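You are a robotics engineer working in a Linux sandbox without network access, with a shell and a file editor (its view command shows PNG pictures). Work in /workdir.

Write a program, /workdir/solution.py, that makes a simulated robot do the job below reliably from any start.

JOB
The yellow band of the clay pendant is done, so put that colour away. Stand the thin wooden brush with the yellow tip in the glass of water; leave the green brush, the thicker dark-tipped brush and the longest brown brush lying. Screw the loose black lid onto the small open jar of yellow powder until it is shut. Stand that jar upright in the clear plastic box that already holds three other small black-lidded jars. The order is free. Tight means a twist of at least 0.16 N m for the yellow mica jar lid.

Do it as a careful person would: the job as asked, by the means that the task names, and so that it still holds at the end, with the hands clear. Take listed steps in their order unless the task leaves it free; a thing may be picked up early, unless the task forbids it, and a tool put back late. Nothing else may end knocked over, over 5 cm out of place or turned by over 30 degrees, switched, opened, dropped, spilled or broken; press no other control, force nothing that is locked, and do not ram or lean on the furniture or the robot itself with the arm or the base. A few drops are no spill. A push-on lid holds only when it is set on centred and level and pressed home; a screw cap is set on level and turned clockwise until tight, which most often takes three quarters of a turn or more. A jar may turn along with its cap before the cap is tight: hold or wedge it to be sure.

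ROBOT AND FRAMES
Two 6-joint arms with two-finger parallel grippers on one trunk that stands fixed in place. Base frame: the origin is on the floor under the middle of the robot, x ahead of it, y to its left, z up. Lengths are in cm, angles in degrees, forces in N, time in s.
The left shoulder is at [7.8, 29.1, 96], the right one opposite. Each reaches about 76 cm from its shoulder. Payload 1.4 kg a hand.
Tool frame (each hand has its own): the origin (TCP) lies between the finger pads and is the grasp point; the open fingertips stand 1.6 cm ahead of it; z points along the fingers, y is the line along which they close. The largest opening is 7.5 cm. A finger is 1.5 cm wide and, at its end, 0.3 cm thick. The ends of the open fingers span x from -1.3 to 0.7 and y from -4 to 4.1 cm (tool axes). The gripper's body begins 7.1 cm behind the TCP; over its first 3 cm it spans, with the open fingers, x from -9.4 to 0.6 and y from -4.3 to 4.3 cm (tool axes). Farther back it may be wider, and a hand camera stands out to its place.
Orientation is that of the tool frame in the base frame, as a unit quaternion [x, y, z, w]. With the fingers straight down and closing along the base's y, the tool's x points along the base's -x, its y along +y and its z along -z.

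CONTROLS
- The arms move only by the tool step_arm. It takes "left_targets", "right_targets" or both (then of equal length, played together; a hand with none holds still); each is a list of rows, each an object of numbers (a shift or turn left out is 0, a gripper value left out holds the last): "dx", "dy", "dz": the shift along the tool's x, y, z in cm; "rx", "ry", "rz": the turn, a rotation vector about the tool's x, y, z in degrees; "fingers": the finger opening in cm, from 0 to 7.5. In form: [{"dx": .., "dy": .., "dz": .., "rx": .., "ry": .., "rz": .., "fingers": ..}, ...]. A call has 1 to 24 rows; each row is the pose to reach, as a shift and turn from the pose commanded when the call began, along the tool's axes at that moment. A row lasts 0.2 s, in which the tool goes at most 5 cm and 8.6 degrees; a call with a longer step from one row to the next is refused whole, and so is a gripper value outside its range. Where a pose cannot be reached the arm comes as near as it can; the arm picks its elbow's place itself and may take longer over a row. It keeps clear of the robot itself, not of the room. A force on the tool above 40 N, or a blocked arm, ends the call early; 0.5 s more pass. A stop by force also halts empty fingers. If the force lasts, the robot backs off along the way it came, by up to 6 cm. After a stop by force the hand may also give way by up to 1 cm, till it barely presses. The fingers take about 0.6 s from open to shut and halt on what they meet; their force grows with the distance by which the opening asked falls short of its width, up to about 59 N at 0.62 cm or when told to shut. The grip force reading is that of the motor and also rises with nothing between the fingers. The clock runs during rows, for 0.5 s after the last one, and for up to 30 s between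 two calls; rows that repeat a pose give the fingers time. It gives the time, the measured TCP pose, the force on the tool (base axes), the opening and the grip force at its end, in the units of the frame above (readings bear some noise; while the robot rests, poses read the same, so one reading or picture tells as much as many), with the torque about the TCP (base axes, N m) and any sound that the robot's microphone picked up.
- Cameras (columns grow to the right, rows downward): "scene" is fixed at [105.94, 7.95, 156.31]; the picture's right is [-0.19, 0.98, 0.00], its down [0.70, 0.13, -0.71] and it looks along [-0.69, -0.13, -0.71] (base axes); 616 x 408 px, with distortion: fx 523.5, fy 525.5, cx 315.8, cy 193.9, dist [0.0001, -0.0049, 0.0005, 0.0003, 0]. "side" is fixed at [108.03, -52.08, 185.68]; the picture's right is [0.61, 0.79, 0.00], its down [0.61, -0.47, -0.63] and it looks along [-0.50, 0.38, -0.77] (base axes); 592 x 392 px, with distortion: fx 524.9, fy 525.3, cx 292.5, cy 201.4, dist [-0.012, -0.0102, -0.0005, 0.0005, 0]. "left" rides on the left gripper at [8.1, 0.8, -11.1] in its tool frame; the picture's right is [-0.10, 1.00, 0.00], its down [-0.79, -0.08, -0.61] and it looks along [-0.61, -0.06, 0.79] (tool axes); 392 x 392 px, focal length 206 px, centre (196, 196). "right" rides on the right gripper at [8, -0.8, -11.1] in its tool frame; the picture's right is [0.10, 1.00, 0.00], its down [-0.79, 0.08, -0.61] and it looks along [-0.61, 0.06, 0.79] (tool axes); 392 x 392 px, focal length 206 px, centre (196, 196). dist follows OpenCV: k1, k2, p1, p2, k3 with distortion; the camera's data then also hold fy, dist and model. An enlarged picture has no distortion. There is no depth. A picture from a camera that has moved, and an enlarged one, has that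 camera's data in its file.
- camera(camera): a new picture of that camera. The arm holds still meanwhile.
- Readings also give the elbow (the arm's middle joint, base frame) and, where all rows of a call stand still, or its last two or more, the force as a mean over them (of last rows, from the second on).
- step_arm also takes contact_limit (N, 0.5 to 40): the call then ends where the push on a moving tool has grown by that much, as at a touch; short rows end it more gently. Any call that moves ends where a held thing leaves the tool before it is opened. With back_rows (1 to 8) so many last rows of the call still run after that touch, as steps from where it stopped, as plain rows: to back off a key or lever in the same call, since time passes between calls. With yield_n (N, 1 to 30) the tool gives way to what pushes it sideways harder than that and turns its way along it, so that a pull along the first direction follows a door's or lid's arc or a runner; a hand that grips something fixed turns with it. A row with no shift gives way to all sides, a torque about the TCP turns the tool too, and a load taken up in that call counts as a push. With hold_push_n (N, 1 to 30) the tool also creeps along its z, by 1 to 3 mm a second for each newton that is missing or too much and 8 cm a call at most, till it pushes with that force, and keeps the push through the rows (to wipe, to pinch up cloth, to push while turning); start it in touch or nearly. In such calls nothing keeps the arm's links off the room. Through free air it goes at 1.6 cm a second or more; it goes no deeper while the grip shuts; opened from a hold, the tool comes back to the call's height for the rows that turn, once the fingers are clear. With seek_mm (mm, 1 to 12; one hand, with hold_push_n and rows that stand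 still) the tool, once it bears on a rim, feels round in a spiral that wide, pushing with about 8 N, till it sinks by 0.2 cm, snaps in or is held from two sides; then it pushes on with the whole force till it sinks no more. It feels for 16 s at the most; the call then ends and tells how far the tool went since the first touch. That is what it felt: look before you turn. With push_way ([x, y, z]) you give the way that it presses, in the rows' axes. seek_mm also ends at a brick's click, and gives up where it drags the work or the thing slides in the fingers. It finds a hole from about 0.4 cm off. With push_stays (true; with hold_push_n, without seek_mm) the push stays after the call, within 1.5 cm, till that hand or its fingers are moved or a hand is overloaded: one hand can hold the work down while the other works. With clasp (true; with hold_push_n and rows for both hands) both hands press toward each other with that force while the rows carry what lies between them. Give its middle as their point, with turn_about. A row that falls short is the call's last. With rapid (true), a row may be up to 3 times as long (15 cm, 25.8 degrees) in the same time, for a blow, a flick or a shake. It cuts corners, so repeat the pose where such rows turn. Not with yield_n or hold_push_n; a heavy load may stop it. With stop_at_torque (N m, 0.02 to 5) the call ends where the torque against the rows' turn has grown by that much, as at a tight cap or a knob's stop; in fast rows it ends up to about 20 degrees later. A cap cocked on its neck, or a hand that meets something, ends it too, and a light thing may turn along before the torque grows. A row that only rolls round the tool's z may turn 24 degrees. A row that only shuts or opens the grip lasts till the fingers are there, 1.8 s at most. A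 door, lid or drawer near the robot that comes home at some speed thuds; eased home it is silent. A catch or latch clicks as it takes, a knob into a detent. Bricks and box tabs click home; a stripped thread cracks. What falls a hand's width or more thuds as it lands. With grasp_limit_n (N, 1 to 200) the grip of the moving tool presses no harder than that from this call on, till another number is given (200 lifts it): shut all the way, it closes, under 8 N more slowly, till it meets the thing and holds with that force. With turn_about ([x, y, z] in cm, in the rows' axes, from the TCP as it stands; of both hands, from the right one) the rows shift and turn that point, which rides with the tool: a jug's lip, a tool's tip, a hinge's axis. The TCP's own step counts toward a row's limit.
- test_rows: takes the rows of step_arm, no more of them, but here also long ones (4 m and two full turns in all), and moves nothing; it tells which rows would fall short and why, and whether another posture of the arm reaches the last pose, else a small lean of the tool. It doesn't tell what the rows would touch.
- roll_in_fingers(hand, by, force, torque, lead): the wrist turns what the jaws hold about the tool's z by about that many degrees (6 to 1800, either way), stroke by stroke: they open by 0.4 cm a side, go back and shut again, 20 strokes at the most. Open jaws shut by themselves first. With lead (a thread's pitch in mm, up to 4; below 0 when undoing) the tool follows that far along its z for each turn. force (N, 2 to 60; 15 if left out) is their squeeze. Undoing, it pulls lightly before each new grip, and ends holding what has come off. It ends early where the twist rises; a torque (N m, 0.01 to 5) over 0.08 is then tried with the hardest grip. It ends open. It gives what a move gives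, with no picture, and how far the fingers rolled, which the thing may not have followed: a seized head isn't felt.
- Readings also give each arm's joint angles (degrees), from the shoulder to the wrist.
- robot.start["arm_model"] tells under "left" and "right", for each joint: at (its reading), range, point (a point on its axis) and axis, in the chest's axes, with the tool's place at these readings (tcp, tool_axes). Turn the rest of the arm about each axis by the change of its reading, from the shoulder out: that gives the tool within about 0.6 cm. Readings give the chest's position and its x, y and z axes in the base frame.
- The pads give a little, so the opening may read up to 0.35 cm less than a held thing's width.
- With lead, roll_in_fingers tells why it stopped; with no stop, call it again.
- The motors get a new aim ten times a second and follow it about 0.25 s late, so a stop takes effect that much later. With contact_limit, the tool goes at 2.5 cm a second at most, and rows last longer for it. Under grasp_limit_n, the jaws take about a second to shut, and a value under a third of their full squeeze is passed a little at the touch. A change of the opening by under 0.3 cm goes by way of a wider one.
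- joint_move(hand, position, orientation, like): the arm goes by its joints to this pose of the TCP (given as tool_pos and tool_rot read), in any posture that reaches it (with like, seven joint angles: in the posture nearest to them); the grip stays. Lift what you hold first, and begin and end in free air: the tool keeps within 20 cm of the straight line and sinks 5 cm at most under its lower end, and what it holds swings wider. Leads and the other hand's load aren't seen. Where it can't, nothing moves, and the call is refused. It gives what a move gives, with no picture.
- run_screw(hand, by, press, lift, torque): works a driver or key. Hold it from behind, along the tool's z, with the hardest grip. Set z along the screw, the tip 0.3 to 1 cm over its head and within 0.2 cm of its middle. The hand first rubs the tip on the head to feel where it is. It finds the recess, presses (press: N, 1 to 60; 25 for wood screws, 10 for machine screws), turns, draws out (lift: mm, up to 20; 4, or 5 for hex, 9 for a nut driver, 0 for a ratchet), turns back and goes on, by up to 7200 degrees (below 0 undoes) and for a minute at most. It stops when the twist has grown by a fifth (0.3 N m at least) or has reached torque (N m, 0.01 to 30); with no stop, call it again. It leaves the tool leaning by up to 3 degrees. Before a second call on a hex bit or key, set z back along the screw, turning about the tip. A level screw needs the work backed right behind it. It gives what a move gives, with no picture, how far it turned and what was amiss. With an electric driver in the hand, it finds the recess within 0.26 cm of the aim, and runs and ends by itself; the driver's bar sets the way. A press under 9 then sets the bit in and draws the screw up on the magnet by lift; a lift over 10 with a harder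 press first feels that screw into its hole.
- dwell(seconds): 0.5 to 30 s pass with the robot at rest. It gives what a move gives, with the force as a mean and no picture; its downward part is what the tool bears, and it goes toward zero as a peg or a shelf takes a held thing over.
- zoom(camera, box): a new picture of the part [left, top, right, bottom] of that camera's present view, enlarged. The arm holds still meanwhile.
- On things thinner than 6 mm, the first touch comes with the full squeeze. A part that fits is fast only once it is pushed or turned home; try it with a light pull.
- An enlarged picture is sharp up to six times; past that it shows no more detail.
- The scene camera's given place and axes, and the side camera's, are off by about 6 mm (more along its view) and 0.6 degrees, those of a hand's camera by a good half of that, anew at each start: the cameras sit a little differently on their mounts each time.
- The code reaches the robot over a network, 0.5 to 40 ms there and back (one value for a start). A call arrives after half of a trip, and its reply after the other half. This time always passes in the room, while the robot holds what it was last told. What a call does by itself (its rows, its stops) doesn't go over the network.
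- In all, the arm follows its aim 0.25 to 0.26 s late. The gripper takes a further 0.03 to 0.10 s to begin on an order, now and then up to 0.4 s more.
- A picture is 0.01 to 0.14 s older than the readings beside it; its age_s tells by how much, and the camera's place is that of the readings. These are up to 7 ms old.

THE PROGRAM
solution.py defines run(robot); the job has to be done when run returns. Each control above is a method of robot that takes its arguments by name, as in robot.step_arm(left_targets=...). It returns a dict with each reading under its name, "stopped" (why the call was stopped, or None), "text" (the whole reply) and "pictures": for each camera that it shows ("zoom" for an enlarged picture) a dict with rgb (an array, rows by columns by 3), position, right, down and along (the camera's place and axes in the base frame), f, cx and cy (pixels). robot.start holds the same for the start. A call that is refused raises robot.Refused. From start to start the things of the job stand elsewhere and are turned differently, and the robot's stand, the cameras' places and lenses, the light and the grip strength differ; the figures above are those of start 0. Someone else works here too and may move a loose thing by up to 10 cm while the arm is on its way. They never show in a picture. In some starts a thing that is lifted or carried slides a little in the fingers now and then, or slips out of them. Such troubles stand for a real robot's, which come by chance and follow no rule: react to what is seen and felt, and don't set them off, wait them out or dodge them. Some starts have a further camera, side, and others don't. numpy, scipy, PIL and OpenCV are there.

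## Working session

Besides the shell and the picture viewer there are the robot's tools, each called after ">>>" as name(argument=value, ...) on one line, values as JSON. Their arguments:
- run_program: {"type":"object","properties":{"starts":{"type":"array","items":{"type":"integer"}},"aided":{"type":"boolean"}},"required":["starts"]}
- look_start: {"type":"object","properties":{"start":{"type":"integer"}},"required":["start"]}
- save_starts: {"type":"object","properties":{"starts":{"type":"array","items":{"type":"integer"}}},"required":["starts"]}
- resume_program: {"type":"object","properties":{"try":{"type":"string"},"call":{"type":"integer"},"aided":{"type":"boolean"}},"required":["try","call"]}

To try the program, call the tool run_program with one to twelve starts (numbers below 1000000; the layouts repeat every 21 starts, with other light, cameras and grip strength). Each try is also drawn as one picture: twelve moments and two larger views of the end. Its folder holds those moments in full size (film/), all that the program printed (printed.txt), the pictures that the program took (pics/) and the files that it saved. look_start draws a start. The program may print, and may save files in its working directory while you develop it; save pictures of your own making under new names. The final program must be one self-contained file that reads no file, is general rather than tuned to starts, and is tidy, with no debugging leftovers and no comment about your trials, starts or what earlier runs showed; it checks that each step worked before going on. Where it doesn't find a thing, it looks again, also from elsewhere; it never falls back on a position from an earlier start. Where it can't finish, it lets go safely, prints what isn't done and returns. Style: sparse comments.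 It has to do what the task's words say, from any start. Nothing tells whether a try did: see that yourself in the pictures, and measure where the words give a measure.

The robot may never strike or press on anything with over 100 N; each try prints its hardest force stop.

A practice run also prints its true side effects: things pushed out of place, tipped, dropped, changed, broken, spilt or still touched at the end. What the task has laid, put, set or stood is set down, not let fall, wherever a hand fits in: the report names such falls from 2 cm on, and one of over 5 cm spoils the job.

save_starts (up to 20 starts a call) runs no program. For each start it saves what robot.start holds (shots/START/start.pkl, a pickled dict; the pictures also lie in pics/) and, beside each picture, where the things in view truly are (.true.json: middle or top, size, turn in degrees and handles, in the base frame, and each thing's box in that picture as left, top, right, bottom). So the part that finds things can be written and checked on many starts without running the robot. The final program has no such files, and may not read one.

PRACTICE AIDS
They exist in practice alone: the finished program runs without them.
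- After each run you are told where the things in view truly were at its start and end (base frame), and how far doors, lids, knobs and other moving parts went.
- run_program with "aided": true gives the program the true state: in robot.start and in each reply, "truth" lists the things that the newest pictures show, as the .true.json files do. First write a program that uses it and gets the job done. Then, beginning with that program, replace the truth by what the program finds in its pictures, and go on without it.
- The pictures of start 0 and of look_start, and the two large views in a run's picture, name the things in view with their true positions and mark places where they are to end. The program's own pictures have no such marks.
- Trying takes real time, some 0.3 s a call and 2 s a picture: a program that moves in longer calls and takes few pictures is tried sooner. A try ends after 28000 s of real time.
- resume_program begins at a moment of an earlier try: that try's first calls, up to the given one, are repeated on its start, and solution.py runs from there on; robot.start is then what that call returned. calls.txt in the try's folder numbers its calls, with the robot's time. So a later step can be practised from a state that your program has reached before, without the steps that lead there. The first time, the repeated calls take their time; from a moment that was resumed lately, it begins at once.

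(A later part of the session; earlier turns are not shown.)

```bash
cd /workdir && cat src/p6_things.py
```

```text
# ---------------------------------------------------------------- finding things

def covered(views):
    """The part of the searched area that the scene camera's view (the first) shows."""
    grid = Grid(1)
    row, column, rows, columns = cv2.boundingRect(np.uint8(views[0].top(WORKTOP, grid)[1].T))
    return grid.x + row, grid.x + row + rows - 1, grid.y + column, grid.y + column + columns - 1


def merged(views, z, grid):
    """The median of the views laid onto the level z."""
    tops = [view.top(z, grid) for view in views]
    stack = np.sort([np.where(valid[..., None], rgb, np.uint8(255)) for rgb, valid in tops], 0)
    count = np.sum([valid for _, valid in tops], 0)[None, ..., None]
    middle = [np.take_along_axis(stack, k, 0)[0] for k in (np.maximum(count - 1, 0) // 2, count // 2 % len(views))]
    return np.mean(middle, 0, dtype=np.float32)


def edge_field(views, z, grid):
    """The edges that the views agree on at the level z, as complex numbers with twice the angle of their normals."""
    total, count = np.zeros(grid.shape, np.complex64), np.zeros(grid.shape, np.float32)
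    for view in views:
        rgb, valid = view.top(z, grid)
        valid = cv2.erode(np.uint8(valid), np.ones((5, 5))) > 0
        if valid.any():
            tone = tones(rgb, 0.6)
            a, b = cv2.Sobel(tone, -1, 0, 1), cv2.Sobel(tone, -1, 1, 0)
            aa, bb, ab = (cv2.GaussianBlur(m @ np.ones(3, np.float32), (0, 0), 0.8) for m in (a * a, b * b, a * b))
            total += valid * (aa - bb + 2j * ab) / (aa + bb + 3 * np.median((aa + bb)[valid]) + 1e-3)
            count += valid
    return total / (count + 1)


def peaks(score, grid, z, spacing, least):
    """The local maxima above least, best first, as (score, place)."""
    size = 2 * int(spacing * grid.res) + 1
    rows, columns = np.nonzero((score == cv2.dilate(score, np.ones((size, size)))) & (score > least))
    order = np.argsort(-score[rows, columns])[:12]
    return list(zip(score[rows, columns][order], grid.place(rows[order], columns[order], z)))


def circles(views, z, radius, least):
    """The likeliest centres of a circle on the level z, with their scores."""
    grid = Grid(8, covered(views))
    field, steps = edge_field(views, z, grid), np.arange(-int(radius + 1) * 8, int(radius + 1) * 8 + 1) / 8
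    offset = steps[:, None] + 1j * steps
    kernel = np.exp(-((np.abs(offset) - radius) / 0.12) ** 2 + 2j * np.angle(offset))
    score = sum(cv2.filter2D(np.float32(part(field)), -1, part(kernel)) for part in (np.real, np.imag))
    return peaks(score / np.abs(kernel).sum(), grid, z, 1.0, least)


def colours(views, points):
    """Per view that shows most of these points, their colours."""
    seen = [(view, view.pixel(points)) for view in views]
    return [view.sample(view.rgb, pixels)[view.shows(pixels)] for view, pixels in seen if view.shows(pixels).mean() > 0.6]


def disc(centre, radii):
    return np.concatenate([ring(centre, radius, 20)[0] for radius in radii])


def yellowness(views, points):
    shares = []
    for rgb in colours(views, points):
        r, g, b = np.float32(rgb).T + 6
        strong = np.clip(5 * (np.minimum(r, g) - b) / np.maximum(r, g) - 2, 0, 1)
        shares.append((strong * np.clip(4 - 11 * np.abs(np.log(r / g) - 0.12), 0, 1)).mean())
    return np.median(shares or [0])


def is_black(views, top):
    """Whether the disc of a lid is dark; in some views it may glare."""
    points = disc(top, (0.5, 0.9, 1.3))
    shades = [np.median(rgb.max(1)) for rgb in colours(views, points)]
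    return np.percentile(shades or [255], 30) < 70 and yellowness(views, points) < 0.25


def closed_jars(views, level, least=0.36):
    return [(s, top) for s, top in circles(views, level + 0.1 + CLOSED_HEIGHT, LID_RADIUS, least) if is_black(views, top)]


def find_lid(views, level):
    jars = closed_jars(views, level)
    for score, top in circles(views, level + 0.1 + LID_HEIGHT, LID_RADIUS, 0.4):
        if is_black(views, top) and all(s < score or apart(top, jar) > 2.5 for s, jar in jars):
            return top
    return None


def find_jar(views, level):
    mouths = circles(views, level + 0.05 + JAR_HEIGHT, 1.5, 0.4)
    return next((top for _, top in mouths if yellowness(views, disc(top - 0.3 * UP, (1.2, 1.5))) > 0.12), None)


def find_glass(views, level):
    return next((rim for _, rim in circles(views, level + 0.1 + GLASS_HEIGHT, GLASS_RADIUS - 0.1, 0.28)), None)


def darkness(views, z, grid):
    """For each cell of the level z, the part of the views that show something black there."""
    tops = [(rgb.max(2), valid) for rgb, valid in (view.top(z, grid) for view in views) if valid.any()]
    votes = sum(valid & (shade < 0.42 * np.percentile(shade[valid], 65)) for shade, valid in tops)
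    return np.float32(votes / (sum(valid for _, valid in tops) + 0.5))


def rectangle(yaw, size):
    return np.array([(1, 1), (1, -1), (-1, -1), (-1, 1)]) * size / 2 @ heading(np.array([yaw, yaw + 90]))


def find_box(views, level):
    """The corners of the clear box's rim: the best rectangle, free on its outside, around a heap of black things."""
    coarse, fine = Grid(3, covered(views)), Grid(10, covered(views))
    dark = cv2.morphologyEx(darkness(views, level + 2.5, coarse), cv2.MORPH_TOPHAT, np.ones((19, 19)))
    heaps = cv2.filter2D(dark, -1, np.float32(cv2.getStructuringElement(cv2.MORPH_ELLIPSE, (29, 29)))) / coarse.res ** 2
    field = edge_field(views, level + BOX_HEIGHT, fine)
    field = cv2.GaussianBlur(np.dstack([field.real, field.imag]).astype(np.float32), (0, 0), 2)

    def along(corners, yaw):
        sides = np.linspace(corners, np.roll(corners, -1, 1), 16, axis=2)[:, :, 1:-1]
        return (fine.sample(field, sides.reshape(-1, 56, 3)) @ heading(2 * yaw)[:2]).reshape(-1, 4, 14)

    best, found = 0.06, None
    for area, heap in peaks(cv2.GaussianBlur(heaps, (0, 0), 3), coarse, level + BOX_HEIGHT, 5, 4):
        centres = Grid.around(heap, 4.5, 3).places(heap[2]).reshape(-1, 1, 3)
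        for yaw in range(0, 180, 2):
            rim, outside = (along(centres + rectangle(yaw, BOX_SIZE + more), yaw) for more in (0, 3))
            sides = rim.mean(2) * [1, -1, 1, -1] - 0.5 * np.abs(outside).mean(2)
            score = np.maximum(sides, 0).prod(1) ** 0.25 * min(area / 22, 1)
            if score.max() > best:
                best, found = score.max(), centres[score.argmax()] + rectangle(yaw, BOX_SIZE)
    return found


def ridge(middle, one_side, other_side):
    """How much the middle stands out from two sides that are alike."""
    standing = np.sqrt(np.maximum(((middle - one_side) * (middle - other_side)).sum(-1), 0))
    return np.maximum(standing - 0.6 * np.linalg.norm(one_side - other_side, axis=-1), 0)


def align_rod(tone, ends, reach):
    """Shift the ends of a line sideways until it runs along the middle of a rod; tone gives the colour at points."""
    across = unit(np.cross(ends[1] - ends[0], UP))
    for step in (0.1, 0.025):
        shifts = np.array(list(itertools.product(np.arange(-reach, reach + step / 2, step), repeat=2)))
        lines = ends + shifts[..., None] * across
        points = np.linspace(lines[:, 0], lines[:, 1], 40, axis=1)
        sides = [tone(points + offset * across) for offset in (-0.6, 0.6)]
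        score = np.mean([ridge(tone(points + offset * across), *sides).mean(1) for offset in (-0.3, -0.15, 0, 0.15, 0.3)], 0)
        ends, reach = lines[score.argmax()], 0.1
    return ends, float(score.max())


def extend_rod(tone, ends):
    """The ends of the rod along which this line runs; it may touch something on one side."""
    way, steps = unit(ends[1] - ends[0]), np.arange(-30, 30, 0.1)
    points, across = ends.mean(0) + steps[:, None] * way, np.cross(way, UP)
    standing = np.max([np.linalg.norm(tone(points + near * across) - tone(points + far * across), axis=-1)
                       for near, far in ((-0.05, -0.65), (0.05, 0.65))], 0)
    on = np.uint8(standing > 0.3 * np.median(standing[270:330]) + 0.03)
    runs = np.cumsum(1 - cv2.morphologyEx(on[None], cv2.MORPH_CLOSE, np.ones((1, 5)))[0])
    return points[np.flatnonzero((runs == np.median(runs[290:311])) | (np.abs(steps) < 0.5))[[0, -1]]]


def find_rods(views, level):
    """The ends of all thin straight things that lie on the worktop."""
    grid, z = Grid(10, covered(views)), level + ROD_HEIGHT
    image = tones(merged(views, z, grid))

    def tone(points):
        return grid.sample(image, points)

    places = grid.places(z)
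    strength = np.max([ridge(image, tone(places - 0.6 * way), tone(places + 0.6 * way)) for way in heading(np.arange(0, 180, 15))], 0)
    lines = cv2.HoughLinesP(np.uint8(strength > 0.25), 1, np.pi / 360, 60, minLineLength=75, maxLineGap=6)
    lines = [] if lines is None else [grid.place(line[1::2], line[::2], z) for line in lines[:, 0]]
    rods = []

    def is_new(ends):
        return all(Post(rod, 0).clearance(ends.mean(0)[None]) > 0.7 for rod in rods)

    for ends in filter(is_new, sorted(lines, key=lambda ends: -apart(*ends))):
        for reach in (0.5, 0.2):
            ends, score = align_rod(tone, ends, reach)
            ends = extend_rod(tone, ends)
        if score > 0.11 and 7 < apart(*ends) < 30 and is_new(ends):
            rods.append(ends)
    return rods


def find_brush(views, level):
    """The tip and the far end of the rod whose tip is yellow."""
    best, found = 0.1, None
    for rod in find_rods(views, level):
        for tip, end in (rod, rod[::-1]):
            way = unit(end - tip)
            yellow = yellowness(views, tip + np.linspace(0.3, 1.1, 8)[:, None] * way)
            score = yellow * np.exp(-((apart(tip, end) - BRUSH_LENGTH) / 5) ** 2)
            if score > best:
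                best, found = score, np.array([tip, tip + BRUSH_LENGTH * way])
    return found


def locate_brush(view, ends):
    """The brush, lined up with what a close view shows of it; or None."""
    image, line = tones(view.rgb), np.linspace(*ends, 81)
    shown = np.flatnonzero(view.shows(view.pixel(line)))
    if len(shown) < 24:
        return None
    part, score = align_rod(lambda points: view.sample(image, view.pixel(points)), line[shown[[0, -1]]], 0.9)
    way = unit(part[1] - part[0])
    tip = part[0] - apart(ends[0], line[shown[0]]) * way
    return np.array([tip, tip + BRUSH_LENGTH * way]) if score > 0.2 else None


def best_rod(views, lines):
    """Of lines in space, the index of the one that the views show best as a rod, and its score."""
    points, scores = np.linspace(lines[:, 0], lines[:, 1], 30, axis=1), []
    for view in views:
        across, image = unit(np.cross(points - view.C, (lines[:, 1] - lines[:, 0])[:, None])), tones(view.rgb)
        standing = ridge(*(view.sample(image, view.pixel(points + k * across)) for k in (0, -0.65, 0.65)))
        scores.append((np.minimum(standing, 0.5) * view.shows(view.pixel(points))).mean(1))
    score = np.mean(scores, 0)
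    return int(score.argmax()), float(score.max())


FINDERS = {"glass": find_glass, "jar": find_jar, "lid": find_lid, "brush": find_brush, "box": find_box}
```

```bash
cd /workdir && sed -n 1,330p src/p7_job.py
```

```text
# ---------------------------------------------------------------- the job

# viewpoints of the hands: x, y, z, yaw, tilt
TOURS = {"left": [(29, 16, 100, 0, 0), (40, 24, 95, 10, 0), (50, 14, 93, -20, 18), (41, 6, 93.5, -35, 8), (39, 14, 93, -85, 0), (42, 16, 93, 45, 0)],
         "right": [(31, -12, 100, 0, 0), (42, -22, 96, 0, 5), (54, -16, 95, 10, 25), (52, -2, 94, 35, 32), (42, -4, 95, 40, 15)]}
PARK = {"left": np.array([26.0, 30, 100]), "right": np.array([26.0, -30, 100])}
YAWS = range(-180, 180, 10)
CRUISE = 14.0
OPENING = 4.6
LID_GRIP, BODY_GRIP = -0.45, 0.9    # how far the grasp point lies under a thing's top
BRUSH_RISE = 59


def yaw_of(R):
    return bearing(np.cross(R[:, 1], UP))


def centre_of(place):
    return np.reshape(place, (-1, 3)).mean(0)


def moved(a, b):
    """How far the corners of one place lie from those of another."""
    return max(min(apart(p, q) for q in np.reshape(b, (-1, 3))) for p in np.reshape(a, (-1, 3)))


class Hold:
    """A thing in a hand: its reference point and axes in the tool frame, and where it was taken from."""

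    def __init__(self, name, arm, place):
        self.name, self.arm, self.home = name, arm, place
        self.point, self.axes = arm.R.T @ (place - arm.p), arm.R.T
        self.pose, self.gap = (arm.p, arm.R), arm.gap

    @property
    def place(self):
        return self.arm.p + self.arm.R @ self.point

    @property
    def lost(self):
        return self.arm.gap < 0.5 * self.gap

    def check(self):
        if self.lost:
            raise Trouble(f"the {self.name} slipped out of the fingers")

    def upright(self, yaw):
        """The hand's attitude that holds the thing as it lay, at that yaw."""
        return turn([0, 0, yaw - yaw_of(self.axes.T)]) @ self.axes.T

    def measure_lid(self, view):
        """Update where a black lid sits in the fingers, from this hand's view."""
        self.check()
        top = locate(view, lid_edges, self.place, self.arm.R @ self.axes, 1.0, 0.8)
        log("in hand", self.arm, -1 if top is None else self.arm.R.T @ (top - self.place))
        if top is not None:
            self.point = self.arm.R.T @ (top - self.arm.p)

    def hide_in(self, view):
        if self.name != "brush":
            axes = self.arm.R @ self.axes
            depths = 0, LID_HEIGHT if self.name == "lid" else CLOSED_HEIGHT
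            view.hide(np.concatenate([ring(self.place - depth * axes[:, 2], LID_RADIUS + 0.1, axes=axes)[0] for depth in depths]))


class Job:
    def __init__(self, robot):
        self.robot = robot
        self.left, self.right = self.arms = Arm(robot, "left"), Arm(robot, "right")
        self.overhead = Overhead(robot)
        self.level, self.cruise, self.relief = WORKTOP, CRUISE, None
        self.known, self.last_seen, self.other_jars = dict.fromkeys(FINDERS), {}, None
        self.hold, self.capped, self.tight, self.box_views = None, False, False, {}

    # ------------------------------------------------------------ looking

    def tour(self, arm, shift):
        views, tips = [], []
        for x, y, z, yaw, tilt in TOURS[arm.side]:
            p = np.array([x, y, z + self.cruise - CRUISE]) + shift
            arm.swing(p, arm.leaning(p, attitude(yaw, tilt)))
            views.append(arm.look())
            if self.hold and self.hold.arm is arm:
                self.hold.hide_in(views[-1])
            if self.relief is None:
                tips.append(arm.look([98, 100, 294, 296]))
        if tips:
            place_camera(arm, tips)
        self.park(arm)
        return views

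    def survey(self, shift):
        """Look at the whole worktop from many sides, calibrate the arms by it and find everything."""
        for arm in self.arms:
            self.park(arm)
        views = [self.overhead.look()] + self.tour(self.left, shift) + self.tour(self.right, shift)
        for reach in (9, 3.5):
            spots, _ = calibrate(views, self.arms, View(self.robot.start["pictures"]["scene"]), reach)
        self.overhead.C, self.overhead.R = views[0].C, views[0].R
        self.level = float(np.percentile(spots[:, 2], 30))
        self.relief = Relief(views, self.level)
        found = {name: find(views, self.level) for name, find in FINDERS.items()}
        if self.other_jars is None:
            self.other_jars = [top for _, top in closed_jars(views, self.level, 0.25)]
        if found["jar"] is not None:
            self.capped = self.tight = False
        elif self.capped:
            tops = [top for _, top in closed_jars(views, self.level) if all(apart(top, other) > 1.5 for other in self.other_jars)]
            found.update(lid=None, jar=min(tops, key=lambda top: apart(top, self.last_seen["jar"]), default=None))
        for name, place in found.items():
            self.note(name, None if self.hold and self.hold.name == name else place)
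        for k, ends in enumerate(find_rods(views, self.level)):
            if found["brush"] is None or Post(found["brush"], 0).clearance(ends.mean(0)[None]) > 0.6:
                self.relief.add(k, Post(ends + 0.35 * UP, 0.35))
        if found["box"] is not None:
            for arm in self.arms:
                self.box_views[arm] = self.watch(arm, centre_of(found["box"]), 9)
                self.park(arm)
        log("survey", self.left, self.level, *[centre_of(p) if p is not None else -1 for p in found.values()])

    def note(self, name, place):
        """Keep where a thing is, or with None that this isn't known."""
        self.known[name] = place
        self.relief.posts.pop(name, None)
        if place is not None:
            self.last_seen[name] = place
            if name == "box":
                self.relief.paint(place, 0.8, BOX_HEIGHT)
            elif name == "brush":
                self.relief.add(name, Post(place + 0.35 * UP, 0.35))
            else:
                self.relief.add(name, Post(place, GLASS_RADIUS if name == "glass" else LID_RADIUS))

    def need(self, name):
        """Where a thing is; if that isn't known, it is looked for, also from other viewpoints."""
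        for shift in ((0, 0, 0), (-4, 4, 2), (2, -4, 4)):
            if self.known[name] is None:
                self.survey(np.array(shift))
        if self.known[name] is None:
            raise Trouble(f"the {name} was not found")
        return self.known[name]

    def other(self, arm):
        return self.right if arm is self.left else self.left

    def watch(self, arm, point, radius):
        """An enlarged view of a place from an idle hand, which keeps to its own side."""
        side, clear_of_fingers = np.sign(PARK[arm.side][1]), turn([0, -12, 0]) @ UP
        p = np.array([28, side * np.clip(side * point[1] + 23, 25, 40), self.level + 25])
        attitudes = [attitude(yaw, tilt) for yaw in range(-70, 80, 10) for tilt in range(10, 80, 5)]
        attitudes.sort(key=lambda R: -R @ clear_of_fingers @ unit(point - p - R @ arm.eye))
        self.rise(arm)
        arm.swing(p, next((R for R in attitudes if arm.reaches(p, R)), attitude(0, 30)))
        return arm.look_at(point, radius)

    def approach(self, name, go, measure):
        """Bring a hand to a thing and measure it from there; follows it if it has been moved meanwhile."""
        last = None
        for _ in range(5):
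            place = self.need(name)
            arm = go(place)
            seen = measure(arm, place)
            log("approach " + name, arm, -1 if seen is None else moved(seen, place))
            if seen is None and last is not None and moved(place, last) < 0.8:
                seen = place
            self.note(name, seen)
            if seen is not None and moved(seen, place) < 1:
                return arm, seen
            print(f"The {name} is not seen where it was; looking again.")
            last = place
        raise Trouble(f"the {name} could not be seen from close by")

    # ------------------------------------------------------------ moving

    def choose(self, options, gap, but=(), most=70):
        """Of options (cost, arm, poses, ...), the one in reach whose poses crowd other things least; or None."""
        points = hand_points(gap)
        costs = [o[0] + max(self.relief.crowding(points @ R.T + p, but) for p, R in o[2]) for o in options]
        for k in np.argsort(costs):
            if costs[k] < most and all(options[k][1].reaches(*pose) for pose in options[k][2]):
                return options[k]
        return None

    def rise(self, arm, height=0.0):
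        up = at_height(arm.p, self.level + max(height, self.cruise))
        if arm.p[2] < up[2] - 1.5:
            arm.glide(up, arm.leaning(up, arm.R))

    def park(self, arm):
        if apart(arm.p, PARK[arm.side]) > 5:
            self.rise(arm)
            p = PARK[arm.side] + max(self.cruise - 20, 0) * UP
            arm.swing(p, arm.leaning(p, attitude(0)))

    def travel(self, arm, p, R, fingers=None):
        self.park(self.other(arm))
        if apart(arm.p, p) > 2.5 or abs(wrap(yaw_of(arm.R) - yaw_of(R))) > 100 or fingers is not None:
            self.rise(arm)
            over = at_height(p, max(p[2], self.level + self.cruise))
            arm.swing(over, arm.leaning(over, R), fingers)
        if self.hold:
            self.hold.check()
        arm.glide(p, R)
        arm.trim(p, R, 0.25)

    # ------------------------------------------------------------ round things

    def edges(self, name):
        return jar_edges if name == "jar" and not self.capped else lid_edges

    def grasp(self, name, top, arms, tilts, depth):
        """The best grip on a lid or jar: (cost, arm, poses); or None."""
        options = []
        for arm, yaw, tilt in itertools.product(arms, YAWS, tilts):
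            if abs(wrap(yaw - bearing(top - arm.chain.points[0]))) < 110:
                R = attitude(yaw, tilt)
                p = top - 0.2 * R[:, 0] - depth * UP
                options.append((0.2 * tilt, arm, [(p, R), (p + 3 * UP, R)]))
        return self.choose(options, OPENING, but=[name])

    def take(self, name, arms, tilts, depth):
        plan = {}

        def go(top):
            grasp = self.grasp(name, top, arms, tilts, depth)
            if grasp is None:
                raise Trouble(f"there is no way to grip the {name}")
            _, arm, ((p, R), hover) = grasp
            plan.update(offset=p - top, R=R)
            self.travel(arm, *hover, fingers=OPENING)
            return arm

        arm, top = self.approach(name, go, lambda arm, top: locate(arm.look_at(top - UP, 4.5), self.edges(name), top))
        arm.move(top + plan["offset"], plan["R"], within=0.15)
        arm.grip(0, 200)
        self.note(name, None)
        if not 2.9 < arm.gap < 3.9:
            arm.grip(OPENING)
            raise Trouble(f"the fingers missed the {name}")
        self.hold = Hold(name, arm, top)
        arm.move(arm.p + 3 * UP, plan["R"])
        self.hold.check()

    def release(self, gap):
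        arm, self.hold = self.hold.arm, None
        arm.relax()
        arm.grip(gap)

    def set_down(self, top, yaw):
        """Lower the held thing until it stands with its top there, let go and see where it stands."""
        hold, arm = self.hold, self.hold.arm
        if self.edges(hold.name) is lid_edges:
            hold.measure_lid(arm.look_at(hold.place - UP, 4))
        R = hold.upright(yaw)
        p = top - R @ hold.point
        arm.move(p + 0.6 * UP, R, within=0.2)
        hold.check()
        arm.press(p - 0.4 * UP, R)
        log("set down", arm, hold.place - top)
        self.release(OPENING)
        arm.glide(at_height(arm.p, p[2] + 3), arm.leaning(at_height(arm.p, p[2] + 3), R))
        self.last_seen[hold.name] = top
        self.note(hold.name, locate(arm.look_at(top - UP, 4.5), self.edges(hold.name), top))
        log("stands", arm, -1 if self.known[hold.name] is None else self.known[hold.name] - top)

    def put(self, suits=lambda top: True):
        """Stand the held thing on a free spot near where it was taken, if possible on one that suits."""
        hold, arm = self.hold, self.hold.arm
        height = LID_HEIGHT if hold.name == "lid" else CLOSED_HEIGHT if self.capped else JAR_HEIGHT
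        spots = [hold.home, *ring(hold.home, 0.7, 8)[0], *self.relief.free_spots(2.2)]
        tops = [at_height(spot, self.level + 0.1 + height) for spot in spots]
        base = ring(-height * UP, LID_RADIUS, 16)[0]
        tops.sort(key=lambda top: self.relief.crowding(top + base) + apart(top, hold.home))
        for test in (suits, lambda top: True):
            for top in tops[:80]:
                attitudes = [hold.upright(yaw) for yaw in YAWS if abs(wrap(yaw - bearing(top - arm.chain.points[0]))) < 110]
                choice = self.choose([(0, arm, [(top - R @ hold.point + rise * UP, R) for rise in (0, 3)]) for R in attitudes], OPENING, most=25)
                if choice and test(top):
                    self.travel(arm, *choice[2][1])
                    return self.set_down(top, yaw_of(choice[2][0][1]))
        raise Trouble(f"there is no room to set the {hold.name} down")

    def bring_near(self, name, suits, depth):
        """Move a thing to a place that suits, unless it has one."""
        if not suits(self.need(name)):
            self.take(name, self.arms, range(0, 50, 8), depth)
            self.put(suits)

    # ------------------------------------------------------------ closing the jar

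    def twist(self, top):
        """The left hand's best quarter turn over the jar: (cost, arm, poses); or None."""
        p = top + 1.1 * UP
        options = [(abs(wrap(yaw - 45 - bearing(top - self.left.chain.points[0]))) / -45, self.left,
                    [(p, attitude(yaw - a)) for a in (0, 45, 90)] + [(top + 4.6 * UP + 1.5 * heading(yaw), attitude(yaw))]) for yaw in YAWS]
        return self.choose(options, 3.6, but=["jar", "lid"])

    def cap_jar(self):
        """Press the lid on the jar's mouth until the jar comes up with it."""
        arm, plan = self.left, {}
        if self.hold is None:
            self.bring_near("jar", self.twist, BODY_GRIP)
            self.bring_near("lid", lambda top: self.grasp("lid", top, [arm], [0], LID_GRIP), LID_GRIP)
            self.take("lid", [arm], [0], LID_GRIP)
        hold = self.hold

        def go(top):
            twist = self.twist(top)
            if twist is None:
                raise Trouble("the hand cannot turn the lid where the jar stands")
            p, plan["R"] = twist[2][-1]
            self.travel(arm, p, plan["R"])
            return arm

        def measure(arm, top):
            view = arm.look_at((top + hold.place) / 2 - 0.5 * UP, 5)
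            hold.measure_lid(view)
            hold.hide_in(view)
            return locate(view, jar_edges, top)

        for _ in range(6):
            _, top = self.approach("jar", go, measure)
            self.seat_lid(top, plan["R"])
            arm.move(at_height(arm.p, top[2] + 3.5), attitude(yaw_of(arm.R)), speed=1)
            self.note("jar", measure(go(top), top))
            if self.known["jar"] is None:
                self.capped, hold.name, hold.home = True, "jar", top
                return
        raise Trouble("the lid does not go onto the jar")
```

```bash
cd /workdir && sed -n 330,610p src/p7_job.py; cat build.py dlog.py off.py devwrap.py
```

```text
    def seat_lid(self, top, R):
        """Press the lid lightly on the jar's mouth and twist it, steering it to the middle, until it sinks."""
        arm, hold = self.left, self.hold
        on_rim = top + LID_HEIGHT * UP
        arm.move(on_rim + 0.4 * UP - R @ hold.point, R, within=0.1)
        hold.check()
        aim = on_rim - 0.6 * UP
        arm.press(aim - R @ hold.point, R, speed=0.15)
        for _ in range(6):
            sunk = on_rim[2] - hold.place[2]
            log("twist", arm, sunk, (hold.place - top)[:2], (aim - top)[:2])
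            aim = at_height(aim + 0.7 * (top - hold.place), on_rim[2] - np.clip(sunk, 0, 0.9) - 0.6)
            arm.screw(aim - R @ hold.point, R, aim, 15, step=3.0, pressing=True)
            R = turn([0, 0, -15]) @ R
            if sunk > 0.65:
                break
        log("seated", arm, on_rim[2] - hold.place[2], (hold.place - top)[:2])

    def meeting(self):
        """Attitudes and a place in the air at which the left hand turns the lid and the right holds the jar's foot."""
        options = []
        for x, y, rise, way in itertools.product((35, 38, 41, 44), (10, 15, 20), (19, 21, 23), (80, 90, 100)):
            p, lean = np.array([x, y, self.level + rise]), turn(35 * np.cross(UP, heading(way)))
            turning = [(p, lean @ attitude(way - 35 - a)) for a in (0, 45, 90)]
            R = attitude(way, 90)
            holding = [(p - 3.9 * lean[:, 2] - back * R[:, 2], R) for back in (0, 3, 6, 9)]
            options.append((0.3 * rise - 0.1 * x + abs(way - 90) / 10, self.right, holding, turning))
        while options:
            choice = self.choose(options, 6.5)
            if choice is None:
                break
            if all(self.left.reaches(*pose) for pose in choice[3]):
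                return *choice[3][0], choice[2][0][1]
            options = [o for o in options if o is not choice]
        raise Trouble("the hands have no room to meet")

    def hold_foot(self, foot, R):
        """Shut the right hand on the jar under the left; returns where it holds, or None if no jar hangs there."""
        right, axis = self.right, -self.left.R[:, 2]
        for _ in range(3):
            right.move(foot, R, within=0.15, speed=1)
            right.grip(0, 200)
            log("foot", right)
            if 3.15 < right.gap < 3.65:
                return foot
            foot = foot + (0.35 if right.gap < 3.4 else -0.35) * axis
            right.grip(5.5)
        return None

    def tighten(self):
        """Turn the lid, which carries the jar, against the right hand until it stops twice in a row."""
        left, right, hold = self.left, self.right, self.hold
        p, R, holding = self.meeting()
        self.travel(left, p, R)
        hold.measure_lid(left.look_at(hold.place + R[:, 2], 4.5))
        foot = hold.place + 3.55 * R[:, 2]
        back = foot - 9 * holding[:, 2]
        try:
            right.swing(back + 4 * UP, holding, fingers=6.5)
            right.move(back, holding)
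            right.move(foot - 4.5 * holding[:, 2], holding)
            right.look_at(hold.place + 2 * R[:, 2], 4)
            stopped = False
            for _ in range(9):
                foot = self.hold_foot(foot, holding)
                hold.check()
                if foot is None:
                    self.capped, hold.name = False, "lid"
                    return
                went = left.screw(left.p, R, hold.place, 90, step=3.0, pressing=True, stop_at_torque=0.3)
                log("turn", left, went)
                hold.check()
                if stopped and left.stopped and went < 25:
                    self.tight = True
                    return
                stopped = bool(left.stopped)
                right.grip(5.5)
                left.screw(left.p, left.R, hold.place, -went)
                left.move(p, R, within=0.2)
            raise Trouble("the lid does not get tight")
        finally:
            right.grip(6)
            right.glide(back, holding)
            right.glide(back + 4 * UP, holding)
            self.park(right)

    def close_jar(self):
        self.need("jar")
        if self.capped and not self.tight:
            self.bring_near("jar", lambda top: self.grasp("jar", top, [self.left], [0], LID_GRIP), BODY_GRIP)
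            self.take("jar", [self.left], [0], LID_GRIP)
        for _ in range(5):
            if self.tight:
                return
            if not self.capped:
                self.cap_jar()
            self.tighten()
        raise Trouble("the lid does not go onto the jar")

    # ------------------------------------------------------------ the box

    def berth(self, corners, arms, attitudes):
        """The best place for the jar in the box, for attitudes (tilt, axes): (cost, arm, poses, top, tilt)."""
        origin, a, b = corners[0], corners[1] - corners[0], corners[3] - corners[0]
        steps = [np.arange(2.9, np.linalg.norm(side) - 2.8, 0.67) for side in (a, b)]
        tops = [at_height(origin + i * unit(a) + j * unit(b), self.level + 0.15 + CLOSED_HEIGHT) for i, j in itertools.product(*steps)]
        around = np.concatenate([ring(-2.5 * UP, r, 16)[0] for r in (1.0, 1.9, 2.7)])
        tops = sorted((self.relief.crowding(top + around), k, top) for k, top in enumerate(tops))[:12]
        options = [(0.3 * (cost + tilt), arm, [(top + (rise - BODY_GRIP) * UP, R) for rise in (0, 4)], top, tilt)
                   for (cost, _, top), arm, (tilt, R) in itertools.product(tops, arms, attitudes)
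                   if abs(wrap(yaw_of(R) - bearing(top - arm.chain.points[0]))) < 50]
        choice = self.choose(options, OPENING, but=["jar"])
        if choice is None:
            raise Trouble("there is no room for the jar in the box")
        return choice

    def is_boxed(self):
        corners, top = self.need("box"), self.need("jar")
        return self.tight and cv2.pointPolygonTest(np.float32(corners[:, :2]), tuple(top[:2]), True) > 1.0

    def box_jar(self):
        if not self.tight:
            self.close_jar()
        elif self.is_boxed():
            return
        attitudes = [(tilt, attitude(yaw, tilt)) for yaw in YAWS for tilt in (0, 15, 30, 35, 40, 45, 50)]
        _, arm, _, _, tilt = self.berth(self.need("box"), self.arms, attitudes)
        log("berth", arm, tilt)

        def suits(top):
            return self.grasp("jar", top, [arm], range(tilt + 2, 56, 4), BODY_GRIP)

        if self.hold:
            self.put(suits)
        self.bring_near("jar", suits, BODY_GRIP)
        self.take("jar", [arm], range(tilt + 2, 56, 4), BODY_GRIP)
        hold, plan = self.hold, {}

        def go(corners):
            _, _, (_, hover), top, _ = self.berth(corners, [arm], [(0, hold.upright(yaw)) for yaw in range(-180, 180, 5)])
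            plan.update(top=top, yaw=yaw_of(hover[1]))
            self.travel(arm, *hover)
            return arm

        def measure(arm, corners):
            idle, centre = self.other(arm), centre_of(corners)
            like = likeness(self.box_views[idle], self.watch(idle, centre, 9), centre - 1.5 * UP)
            log("box likeness", arm, like)
            return corners if like > 0.5 else None

        self.approach("box", go, measure)
        self.set_down(**plan)
        if not self.is_boxed():
            raise Trouble("the jar does not stand in the box")

    # ------------------------------------------------------------ the brush

    def take_brush(self):
        plan = {}

        def pose(ends, length, tilt):
            way = unit(ends[1] - ends[0])
            R = attitude(bearing(way), tilt)
            return at_height(ends[0] + length * way, self.level + 0.05) - R @ APEX, R

        def go(ends):
            options = []
            for arm, length, tilt in itertools.product(self.arms, (10.5, 11.5, 12.5, 13.5), (10, 20)):
                p, R = pose(ends, length, tilt)
                options.append((0.1 * tilt + abs(length - 11.5) + apart(p, arm.chain.points[0]) / 10, arm, [(p, R), (p + 3 * UP, R)], length, tilt))
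            grasp = self.choose(options, 1.9, but=["brush"])
            if grasp is None:
                raise Trouble("there is no way to grip the brush")
            plan.update(length=grasp[3], tilt=grasp[4])
            self.travel(grasp[1], *grasp[2][1], fingers=1.9)
            return grasp[1]

        arm, ends = self.approach("brush", go, lambda arm, ends: locate_brush(arm.look(), ends))
        p, R = pose(ends, **plan)
        arm.move(p + 0.9 * UP, R, within=0.15)
        arm.press(p - 0.15 * UP, R)
        log("brush down", arm)
        arm.grip(0, 30)
        log("brush grip", arm)
        self.note("brush", None)
        if not 0.15 < arm.gap < 0.9:
            arm.grip(1.9)
            raise Trouble("the fingers missed the brush")
        self.hold = Hold("brush", arm, ends[0])
        self.hold.axes = self.hold.axes @ turn([0, 0, bearing(ends[1] - ends[0])])
        arm.move(arm.p + 3 * UP, R, speed=1)
        self.hold.check()

    def stand_brush(self):
        self.need("glass")
        self.take_brush()
        hold, arm, plan = self.hold, self.hold.arm, {}

        def stance(rim, yaw):
            R = turn([0, 0, yaw]) @ turn([0, -BRUSH_RISE, 0]) @ hold.axes.T
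            return rim - (GLASS_DEPTH - 0.2) * UP - 1.9 * heading(yaw) - R @ hold.point, R

        def go(rim):
            options = []
            for yaw in YAWS:
                p, R = stance(rim, yaw)
                options.append((abs(wrap(yaw - bearing(rim - arm.chain.points[0]))) / 30, arm,
                                [(p, R), (p - 5 * R[:, 2], R), (p + (GLASS_DEPTH + 2) * UP, R)], yaw))
            choice = self.choose(options, 3, but=["glass"])
            if choice is None:
                raise Trouble("the hand has no room at the glass")
            plan["yaw"] = choice[3]
            self.rise(arm, 19)
            self.travel(arm, *choice[2][2])
            return arm

        def measure(arm, rim):
            self.watch(self.other(arm), hold.place + 5 * arm.R @ hold.axes[:, 0], 9)
            return locate(self.overhead.look_at(rim, 6, height=8), rim_edges, rim, depth=0)

        _, rim = self.approach("glass", go, measure)
        p, R = stance(rim, plan["yaw"])
        arm.move(p + 1.0 * UP, R, within=0.2)
        hold.check()
        arm.press(p, R)
        log("in glass", arm)
        self.cruise = 24
        self.release(3)
        arm.move(arm.p - 5 * R[:, 2] + UP, R, speed=1)
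        arm.look()
        self.park(arm)
        self.watch(self.right, rim + 3 * UP, 11)
        self.watch(self.left, rim + 3 * UP, 11)

    def let_go(self):
        """Put back whatever a hand still holds."""
        hold = self.hold
        if hold is None:
            return
        if hold.lost:
            self.release(5)
        elif hold.name == "brush":
            p, R = hold.pose
            self.rise(hold.arm, 19)
            self.travel(hold.arm, p + 3 * UP, R)
            hold.arm.press(p, R)
            self.release(1.9)
        else:
            self.put()


def attempt(robot, step, aim):
    try:
        step()
        return True
    except (Trouble, robot.Refused) as trouble:
        print(f"While trying to {aim}: {trouble}.")
        return False


def run(robot):
    job = Job(robot)
    for step, aim in ((job.box_jar, "close the jar and stand it in the box"), (job.stand_brush, "stand the brush in the glass")):
        for _ in range(4):
            if attempt(robot, step, aim):
                break
            attempt(robot, job.let_go, "let go")
        else:
            print(f"Not done: {aim}.")
    for arm in job.arms:
        attempt(robot, lambda: job.park(arm), "clear the hands")
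"""build.py final | dev [extra.py ...] [run:call]"""
import sys,glob
mode=sys.argv[1];extra=[a for a in sys.argv[2:] if a.endswith('.py')];rep=[a for a in sys.argv[2:] if ':' in a]
txt='\n\n'.join(open(f).read().strip('\n')+'\n' for f in sorted(glob.glob('src/p*.py'))+extra)
if mode=='dev':
    txt+='\n_REPLAY = %r\n'%((rep[0].split(':')[0],int(rep[0].split(':')[1])) if rep else None,)+open('devwrap.py').read()
compile(txt,'solution.py','exec');open('solution.py','w').write(txt);print(len(txt.splitlines()),'lines')
def log(tag, a, *more):
    LOG.append(" ".join(map(str, (tag, len(REC.calls), "p", a.p, "tilt", np.round(a.R[:2, 2] * 57.3), "yaw %.0f" % yaw_of(a.R), "F", np.round(a.force), "gap", a.gap, *[np.round(m, 2) for m in more], (a.stopped or "")[17:60]))))
    open("log.txt", "w").write("\n".join(LOG) + "\n")
LOG = []
"""offline helpers: load(run, extra files) -> namespace with the real code and a replaying robot"""
import glob,pickle,sys,numpy as np
np.set_printoptions(suppress=True,linewidth=220,precision=2)
class End(Exception): pass
class Replay:
    class Refused(Exception): pass
    def __init__(s,run):
        d=pickle.load(open(f'/workdir/runs/{run}/rec.pkl','rb'));s.start=d['start'];s.old=d['calls'];s.calls=[]
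    def __getattr__(s,name):
        def call(**kw):
            if len(s.calls)>=len(s.old): raise End()
            n,k,r=s.old[len(s.calls)]
            if n!=name: raise End(f'diverges at {len(s.calls)+1}: {n} vs {name}')
            s.calls.append((n,k,r))
            if isinstance(r,tuple): raise s.Refused(*r)
            return r
        return call
def code(*extra):
    g={}
    for f in sorted(glob.glob('/workdir/src/p*.py'))+list(extra): exec(compile(open(f).read(),f,'exec'),g)
    return g
def trace(run,*extra,moves=None):
    """replay a run with the present code; returns namespace g and all hand views"""
    if extra==('own',):
        g={};exec(compile(open(f'/workdir/runs/{run}/solution.py').read().split('\n_REPLAY =')[0],'own','exec'),g)
    else: g=code(*extra)
    rb=Replay(run);g['REC']=rb;got=[];Arm=g['Arm'];old=Arm.look;oc=Arm.command
    def look(self,box=None):
        v=old(self,box);v.gap=self.gap;v.n=len(rb.calls);got.append(v);return v
    def command(self,aims,*a,**k):
        q0=self.q.copy();r=oc(self,aims,*a,**k)
        if moves and len(rb.calls)>=moves: print('   ',len(rb.calls),len(aims),'moved',self.q-q0,'aim-q',self.aim-self.q,'p',self.p)
        return r
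    Arm.look=look;Arm.command=command
    try: g['run'](rb)
    except End as e: print('END',e)
    return g,got
def draw(v,*sets,k=2):
    import cv2
    im=cv2.resize(v.rgb,None,fx=k,fy=k)
    for P,c in zip(sets,[(255,0,0),(0,255,0),(0,255,255),(255,0,255),(255,255,0)]*5):
        for u in v.pixel(np.array(P,float).reshape(-1,3)): cv2.circle(im,tuple(int(round(x)) for x in np.clip((u+.5)*k-.5,-1e4,1e4)),1,c,-1)
    return im


# ================================================================ development wrapper
import pickle as _pickle, time as _time, traceback as _tb
np.set_printoptions(suppress=True, linewidth=220, precision=2)
_run = run


class _Recorder:
    def __init__(self, robot, old, upto):
        self._robot, self._old, self._upto, self.calls = robot, old, upto, []
        self.start = old["start"] if old else robot.start
        self.Refused = robot.Refused
        self._warned = False

    def __getattr__(self, name):
        def call(**kw):
            n = len(self.calls)
            if self._old and n < self._upto:
                oname, okw, reply = self._old["calls"][n]
                if oname != name:
                    raise RuntimeError(f"replay diverges at call {n + 1}: {oname} vs {name}")
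                if str(okw) != str(kw) and not self._warned:
                    self._warned = True
                    print("replay args differ from call", n + 1)
            else:
                try:
                    reply = getattr(self._robot, name)(**kw)
                except self.Refused as e:
                    reply = e.args
            self.calls.append((name, kw, reply))
            if isinstance(reply, tuple):
                raise self.Refused(*reply)
            return reply
        return call


def run(robot):
    old = _pickle.load(open(f"/workdir/runs/{_REPLAY[0]}/rec.pkl", "rb")) if _REPLAY else None
    rec = _Recorder(robot, old, _REPLAY[1] if _REPLAY else 0)
    globals()["REC"] = rec
    try:
        _run(rec)
    except Exception:
        print(_tb.format_exc()[-700:])
    finally:
        _pickle.dump({"start": rec.start, "calls": rec.calls}, open("rec.pkl", "wb"))
        print("calls", len(rec.calls))
```

```bash
cd /workdir && cat ds2.py sm.py mont.py rc.py tr.py; cat runs/030_start10/printed.txt; cat runs/030_start10/log.txt | cut -c1-200; ls runs/030_start10
```

```text
"""ds2.py run.. : replay a run with its own code; cache every view (in order) with call number, truth and hold in tmp/v_RUN.pkl"""
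import sys,pickle,off,numpy as np
from ds import things,pack,unpack
def build(run,upto=None):
    g={};exec(compile(open(f'/workdir/runs/{run}/solution.py').read().split('\n_REPLAY =')[0],'own','exec'),g)
    rb=off.Replay(run);rb.old=rb.old[:upto];g['REC']=rb;g['log']=lambda *a:None;g['print']=lambda *a:None;V=[];J=[];S=[]
    import inspect
    def wrap(cls):
        old=cls.look
        def look(self,*a,**k):
            v=old(self,*a,**k);v.n=len(rb.calls);v.gap=getattr(self,'gap',0);h=J[0].hold
            V.append((v,dict(truth=things(rb.calls[-1][2]),by=[f.function for f in inspect.stack(0)[1:6]],held=(h.name,h.arm.side,h.place,h.arm.R,h.point,h.axes) if h else None,known=dict(J[0].known),level=J[0].level)));return v
        cls.look=look
    wrap(g['Arm']);wrap(g['Overhead']);init=g['Job'].__init__
    def init2(self,r): init(self,r);J.append(self)
    g['Job'].__init__=init2
    try: g['run'](rb)
    except off.End as e: print('END',e)
    pickle.dump([dict(pack(v),**x) for v,x in V if not('tour' in x['by'] and v.f>300)],open(f'/workdir/tmp/v_{run}.pkl','wb'));print(run,len(V))
def load(g,run): return [unpack(g,x) for x in pickle.load(open(f'/workdir/tmp/v_{run}.pkl','rb'))]
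if __name__=='__main__':
    for r in sys.argv[1:]: build(r)
"""sm.py prefix [tags..]: compact log summary"""
import sys,glob,re
tags=sys.argv[2:]
for d in sorted(glob.glob(f'runs/{sys.argv[1]}*')):
    out=[]
    for l in open(d+'/log.txt'):
        m=re.match(r'(.*?) (\d+) p (\[.*?\]) tilt (\[.*?\]) yaw (\S+) F (\[.*?\]) gap (\S+) ?(.*)',l)
        if not m or (tags and not any(m[1].startswith(t) for t in tags)): continue
        rest=re.sub(r'\s+',' ',m[8]).replace('[ ','[').replace(' ]',']').replace('0.','.').strip()
        rest=re.sub(r'\((left|right) hand\): the torque.*','S',rest)
        out.append(f"{m[1]}@{m[2]} {m[7] if m[1] in('foot','brush grip') else ''}{rest}")
    print(d[5:],' | '.join(out))
import sys
from PIL import Image, ImageDraw
def mont(files,out,cols=3,scale=1.0,labels=None):
    ims=[Image.open(f).convert('RGB') if isinstance(f,str) else Image.fromarray(f) for f in files]
    ims=[im.resize((int(im.width*scale),int(im.height*scale)),Image.LANCZOS) for im in ims]
    w=max(i.width for i in ims);h=max(i.height for i in ims)
    cols=min(cols,len(ims))
    W=Image.new('RGB',(w*cols,h*((len(ims)+cols-1)//cols)))
    for k,im in enumerate(ims):
        lab=labels[k] if labels else (files[k].split('/')[-1] if isinstance(files[k],str) else str(k))
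        ImageDraw.Draw(im).text((3,3),str(lab),fill='red')
        W.paste(im,(k%cols*w,k//cols*h))
    W.save(out)
if __name__=='__main__':
    mont(sys.argv[4:],sys.argv[1],int(sys.argv[2]),float(sys.argv[3]))
"""rc.py run n [n..] : print recorded calls"""
import sys,pickle,numpy as np
np.set_printoptions(suppress=True,linewidth=220,precision=2)
d=pickle.load(open(f'runs/{sys.argv[1]}/rec.pkl','rb'))
for n in sys.argv[2:]:
    name,kw,r=d['calls'][int(n)-1]
    print('==',n,name,{k:(len(v),np.round(list(v[-1].values()),2).tolist()) if 'targets' in k else v for k,v in kw.items()})
    if isinstance(r,tuple): print(r);continue
    side=[s for s in('left','right') if s+'_targets' in kw] or ['left','right']
    print(' | '.join(l for l in r['text'].split('\n') if not l.startswith(('chest',)+tuple({'left','right'}-set(side))) and 'elbow' not in l and 'rot' not in l))
"""tr.py run a b name.. : truth of things along calls"""
import sys,pickle,numpy as np
np.set_printoptions(suppress=True,linewidth=220,precision=2)
d=pickle.load(open(f'runs/{sys.argv[1]}/rec.pkl','rb'))
a,b=int(sys.argv[2]),int(sys.argv[3]);names=sys.argv[4:]
for n in range(a,b+1):
    name,kw,r=d['calls'][n-1]
    if isinstance(r,tuple): print(n,name,r);continue
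    t=r.get('truth');t=t['things'] if isinstance(t,dict) else t or []
    s=''
    for x in t:
        if x['name'] in names: s+=f" | {x['name'][-7:]} {x.get('centre',x.get('top'))} y{x['yaw']} t{x.get('tilt',0)}"
    print(n,name[:6],[k[0] for k in kw if 'targets' in k],s,(r.get('stopped') or '')[:40])
While trying to stand the brush in the glass: there is no way to grip the brush.
While trying to stand the brush in the glass: there is no way to grip the brush.
While trying to stand the brush in the glass: there is no way to grip the brush.
While trying to stand the brush in the glass: there is no way to grip the brush.
Not done: stand the brush in the glass.
calls 174
survey 60 p [25.96 29.87 99.83] tilt [-1. -0.] yaw -0 F [-2.  1. -3.] gap 7.5 80.08 [34.38 -1.88 87.78] [41.12 10.5  83.43] [37.88  4.   81.63] [31.11 11.45 80.53] [ 58.83 -20.5   83.68] 
approach lid 63 p [38.19  4.18 85.18] tilt [0. 0.] yaw 30 F [-1.  0.  2.] gap 4.6 0.2 
in hand 70 p [42.1   9.16 88.03] tilt [ 0. -0.] yaw -50 F [-4.  1.  1.] gap 3.5 [ 0.21 -0.02 -0.16] 
approach jar 70 p [42.1   9.16 88.03] tilt [ 0. -0.] yaw -50 F [-4.  1.  1.] gap 3.5 0.11 
twist 74 p [41.41  9.94 85.09] tilt [ 1. -0.] yaw -50 F [-4.  4.  3.] gap 3.5 0.15 [ 0.14 -0.19] [0. 0.] 
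twist 75 p [41.16  9.93 85.17] tilt [ 1. -1.] yaw -65 F [ 4. -4.  3.] gap 3.5 0.07 [-0.03 -0.16] [-0.1   0.13] 
twist 76 p [40.99 10.11 85.16] tilt [ 0. -1.] yaw -80 F [ 4. -3.  2.] gap 3.5 0.08 [-0.11  0.05] [-0.08  0.24] 
twist 77 p [40.9  10.07 85.15] tilt [-0. -0.] yaw -95 F [ 8. -6.  1.] gap 3.5 0.09 [-0.1   0.01] [0.   0.21] 
twist 78 p [40.69 10.24 85.1 ] tilt [-0. -0.] yaw -110 F [ 3. -2.  2.] gap 3.5 0.13 [-0.22  0.16] [0.07 0.2 ] 
twist 79 p [41.14 10.16 84.58] tilt [0. 0.] yaw -125 F [ 4. -3.  0.] gap 3.5 0.65 [0.32 0.03] [0.23 0.09] 
seated 80 p [41.09 10.18 84.19] tilt [ 1. -0.] yaw -140 F [ 1. -2.  2.] gap 3.5 1.04 [ 0.34 -0.02] 
in hand 83 p [42.13  9.2  88.36] tilt [-0. -0.] yaw -50 F [-5.  3. -1.] gap 3.5 [-0.  0. -0.] 
in hand 87 p [44.04  9.94 99.21] tilt [  0. -33.] yaw 60 F [-6.  1. -0.] gap 3.5 [ 0.    0.01 -0.04] 
foot 94 p [44.03  7.6  96.52] tilt [ 0. 57.] yaw 90 F [-1. -1.  0.] gap 3.4 
turn 96 p [44.01  9.29 99.52] tilt [ -1. -33.] yaw -40 F [3. 0. 0.] gap 3.5 89.48 
foot 102 p [43.92  7.63 96.38] tilt [ 0. 57.] yaw 90 F [2. 2. 0.] gap 3.42 
turn 104 p [43.76  9.42 99.29] tilt [ -1. -33.] yaw -40 F [-4.  0. -3.] gap 3.5 89.44 
foot 111 p [43.91  7.58 96.5 ] tilt [ 0. 57.] yaw 90 F [-0.  1. -0.] gap 3.4 
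turn 113 p [43.9   9.32 99.8 ] tilt [ -0. -33.] yaw -39 F [12. -2.  4.] gap 3.5 88.19 
foot 119 p [43.94  7.64 96.32] tilt [ 0. 57.] yaw 90 F [ 1.  1. -0.] gap 3.42 
turn 120 p [44.01  9.89 99.13] tilt [ -1. -33.] yaw 56 F [2. 0. 0.] gap 3.5 4.53 (left hand): the torque grew by the amount 
foot 127 p [43.93  7.61 96.48] tilt [ 0. 57.] yaw 90 F [-1. -1. -0.] gap 3.44 
turn 128 p [43.88  9.91 99.03] tilt [ -1. -33.] yaw 59 F [ 3. -0.  1.] gap 3.5 0.49 (left hand): the torque grew by the amount 
berth 132 p [ 26.1  -30.   100.08] tilt [1. 0.] yaw -0 F [ 2.  1. -1.] gap 6.02 30 
in hand 137 p [41.84 10.42 86.96] tilt [ 1. -0.] yaw -120 F [ 3. -2.  1.] gap 3.5 [-0.01  0.01  0.04] 
set down 139 p [41.74 10.52 83.91] tilt [ 0. -0.] yaw -120 F [-2.  2.  4.] gap 3.5 [-0.05  0.02 -0.05] 
stands 143 p [41.76 10.43 86.96] tilt [ 1. -0.] yaw -120 F [-1.  2. -2.] gap 4.6 [-0.07  0.02  0.04] 
approach jar 149 p [42.02 10.81 86.03] tilt [30. -6.] yaw -10 F [-2. -4.  0.] gap 4.64 0.42 
box likeness 161 p [ 62.17 -18.81  86.85] tilt [ 26. -13.] yaw -25 F [-2. -0. -0.] gap 3.38 0.89 
approach box 161 p [ 62.17 -18.81  86.85] tilt [ 26. -13.] yaw -25 F [-2. -0. -0.] gap 3.38 0.0 
in hand 162 p [ 62.17 -18.81  86.85] tilt [ 26. -13.] yaw -25 F [-2. -0. -0.] gap 3.38 [-0.1  -0.32 -0.08] 
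set down 167 p [ 62.26 -18.79  82.18] tilt [ 27. -14.] yaw -25 F [-5. -1.  0.] gap 3.38 [ 0.05 -0.    0.1 ] 
stands 171 p [ 62.27 -18.72  84.77] tilt [ 27. -13.] yaw -25 F [-2.  0. -3.] gap 4.58 [-0.11  0.13 -0.17] 
calls.txt
film
film.png
log.txt
pics
printed.txt
rec.pkl
solution.py
```

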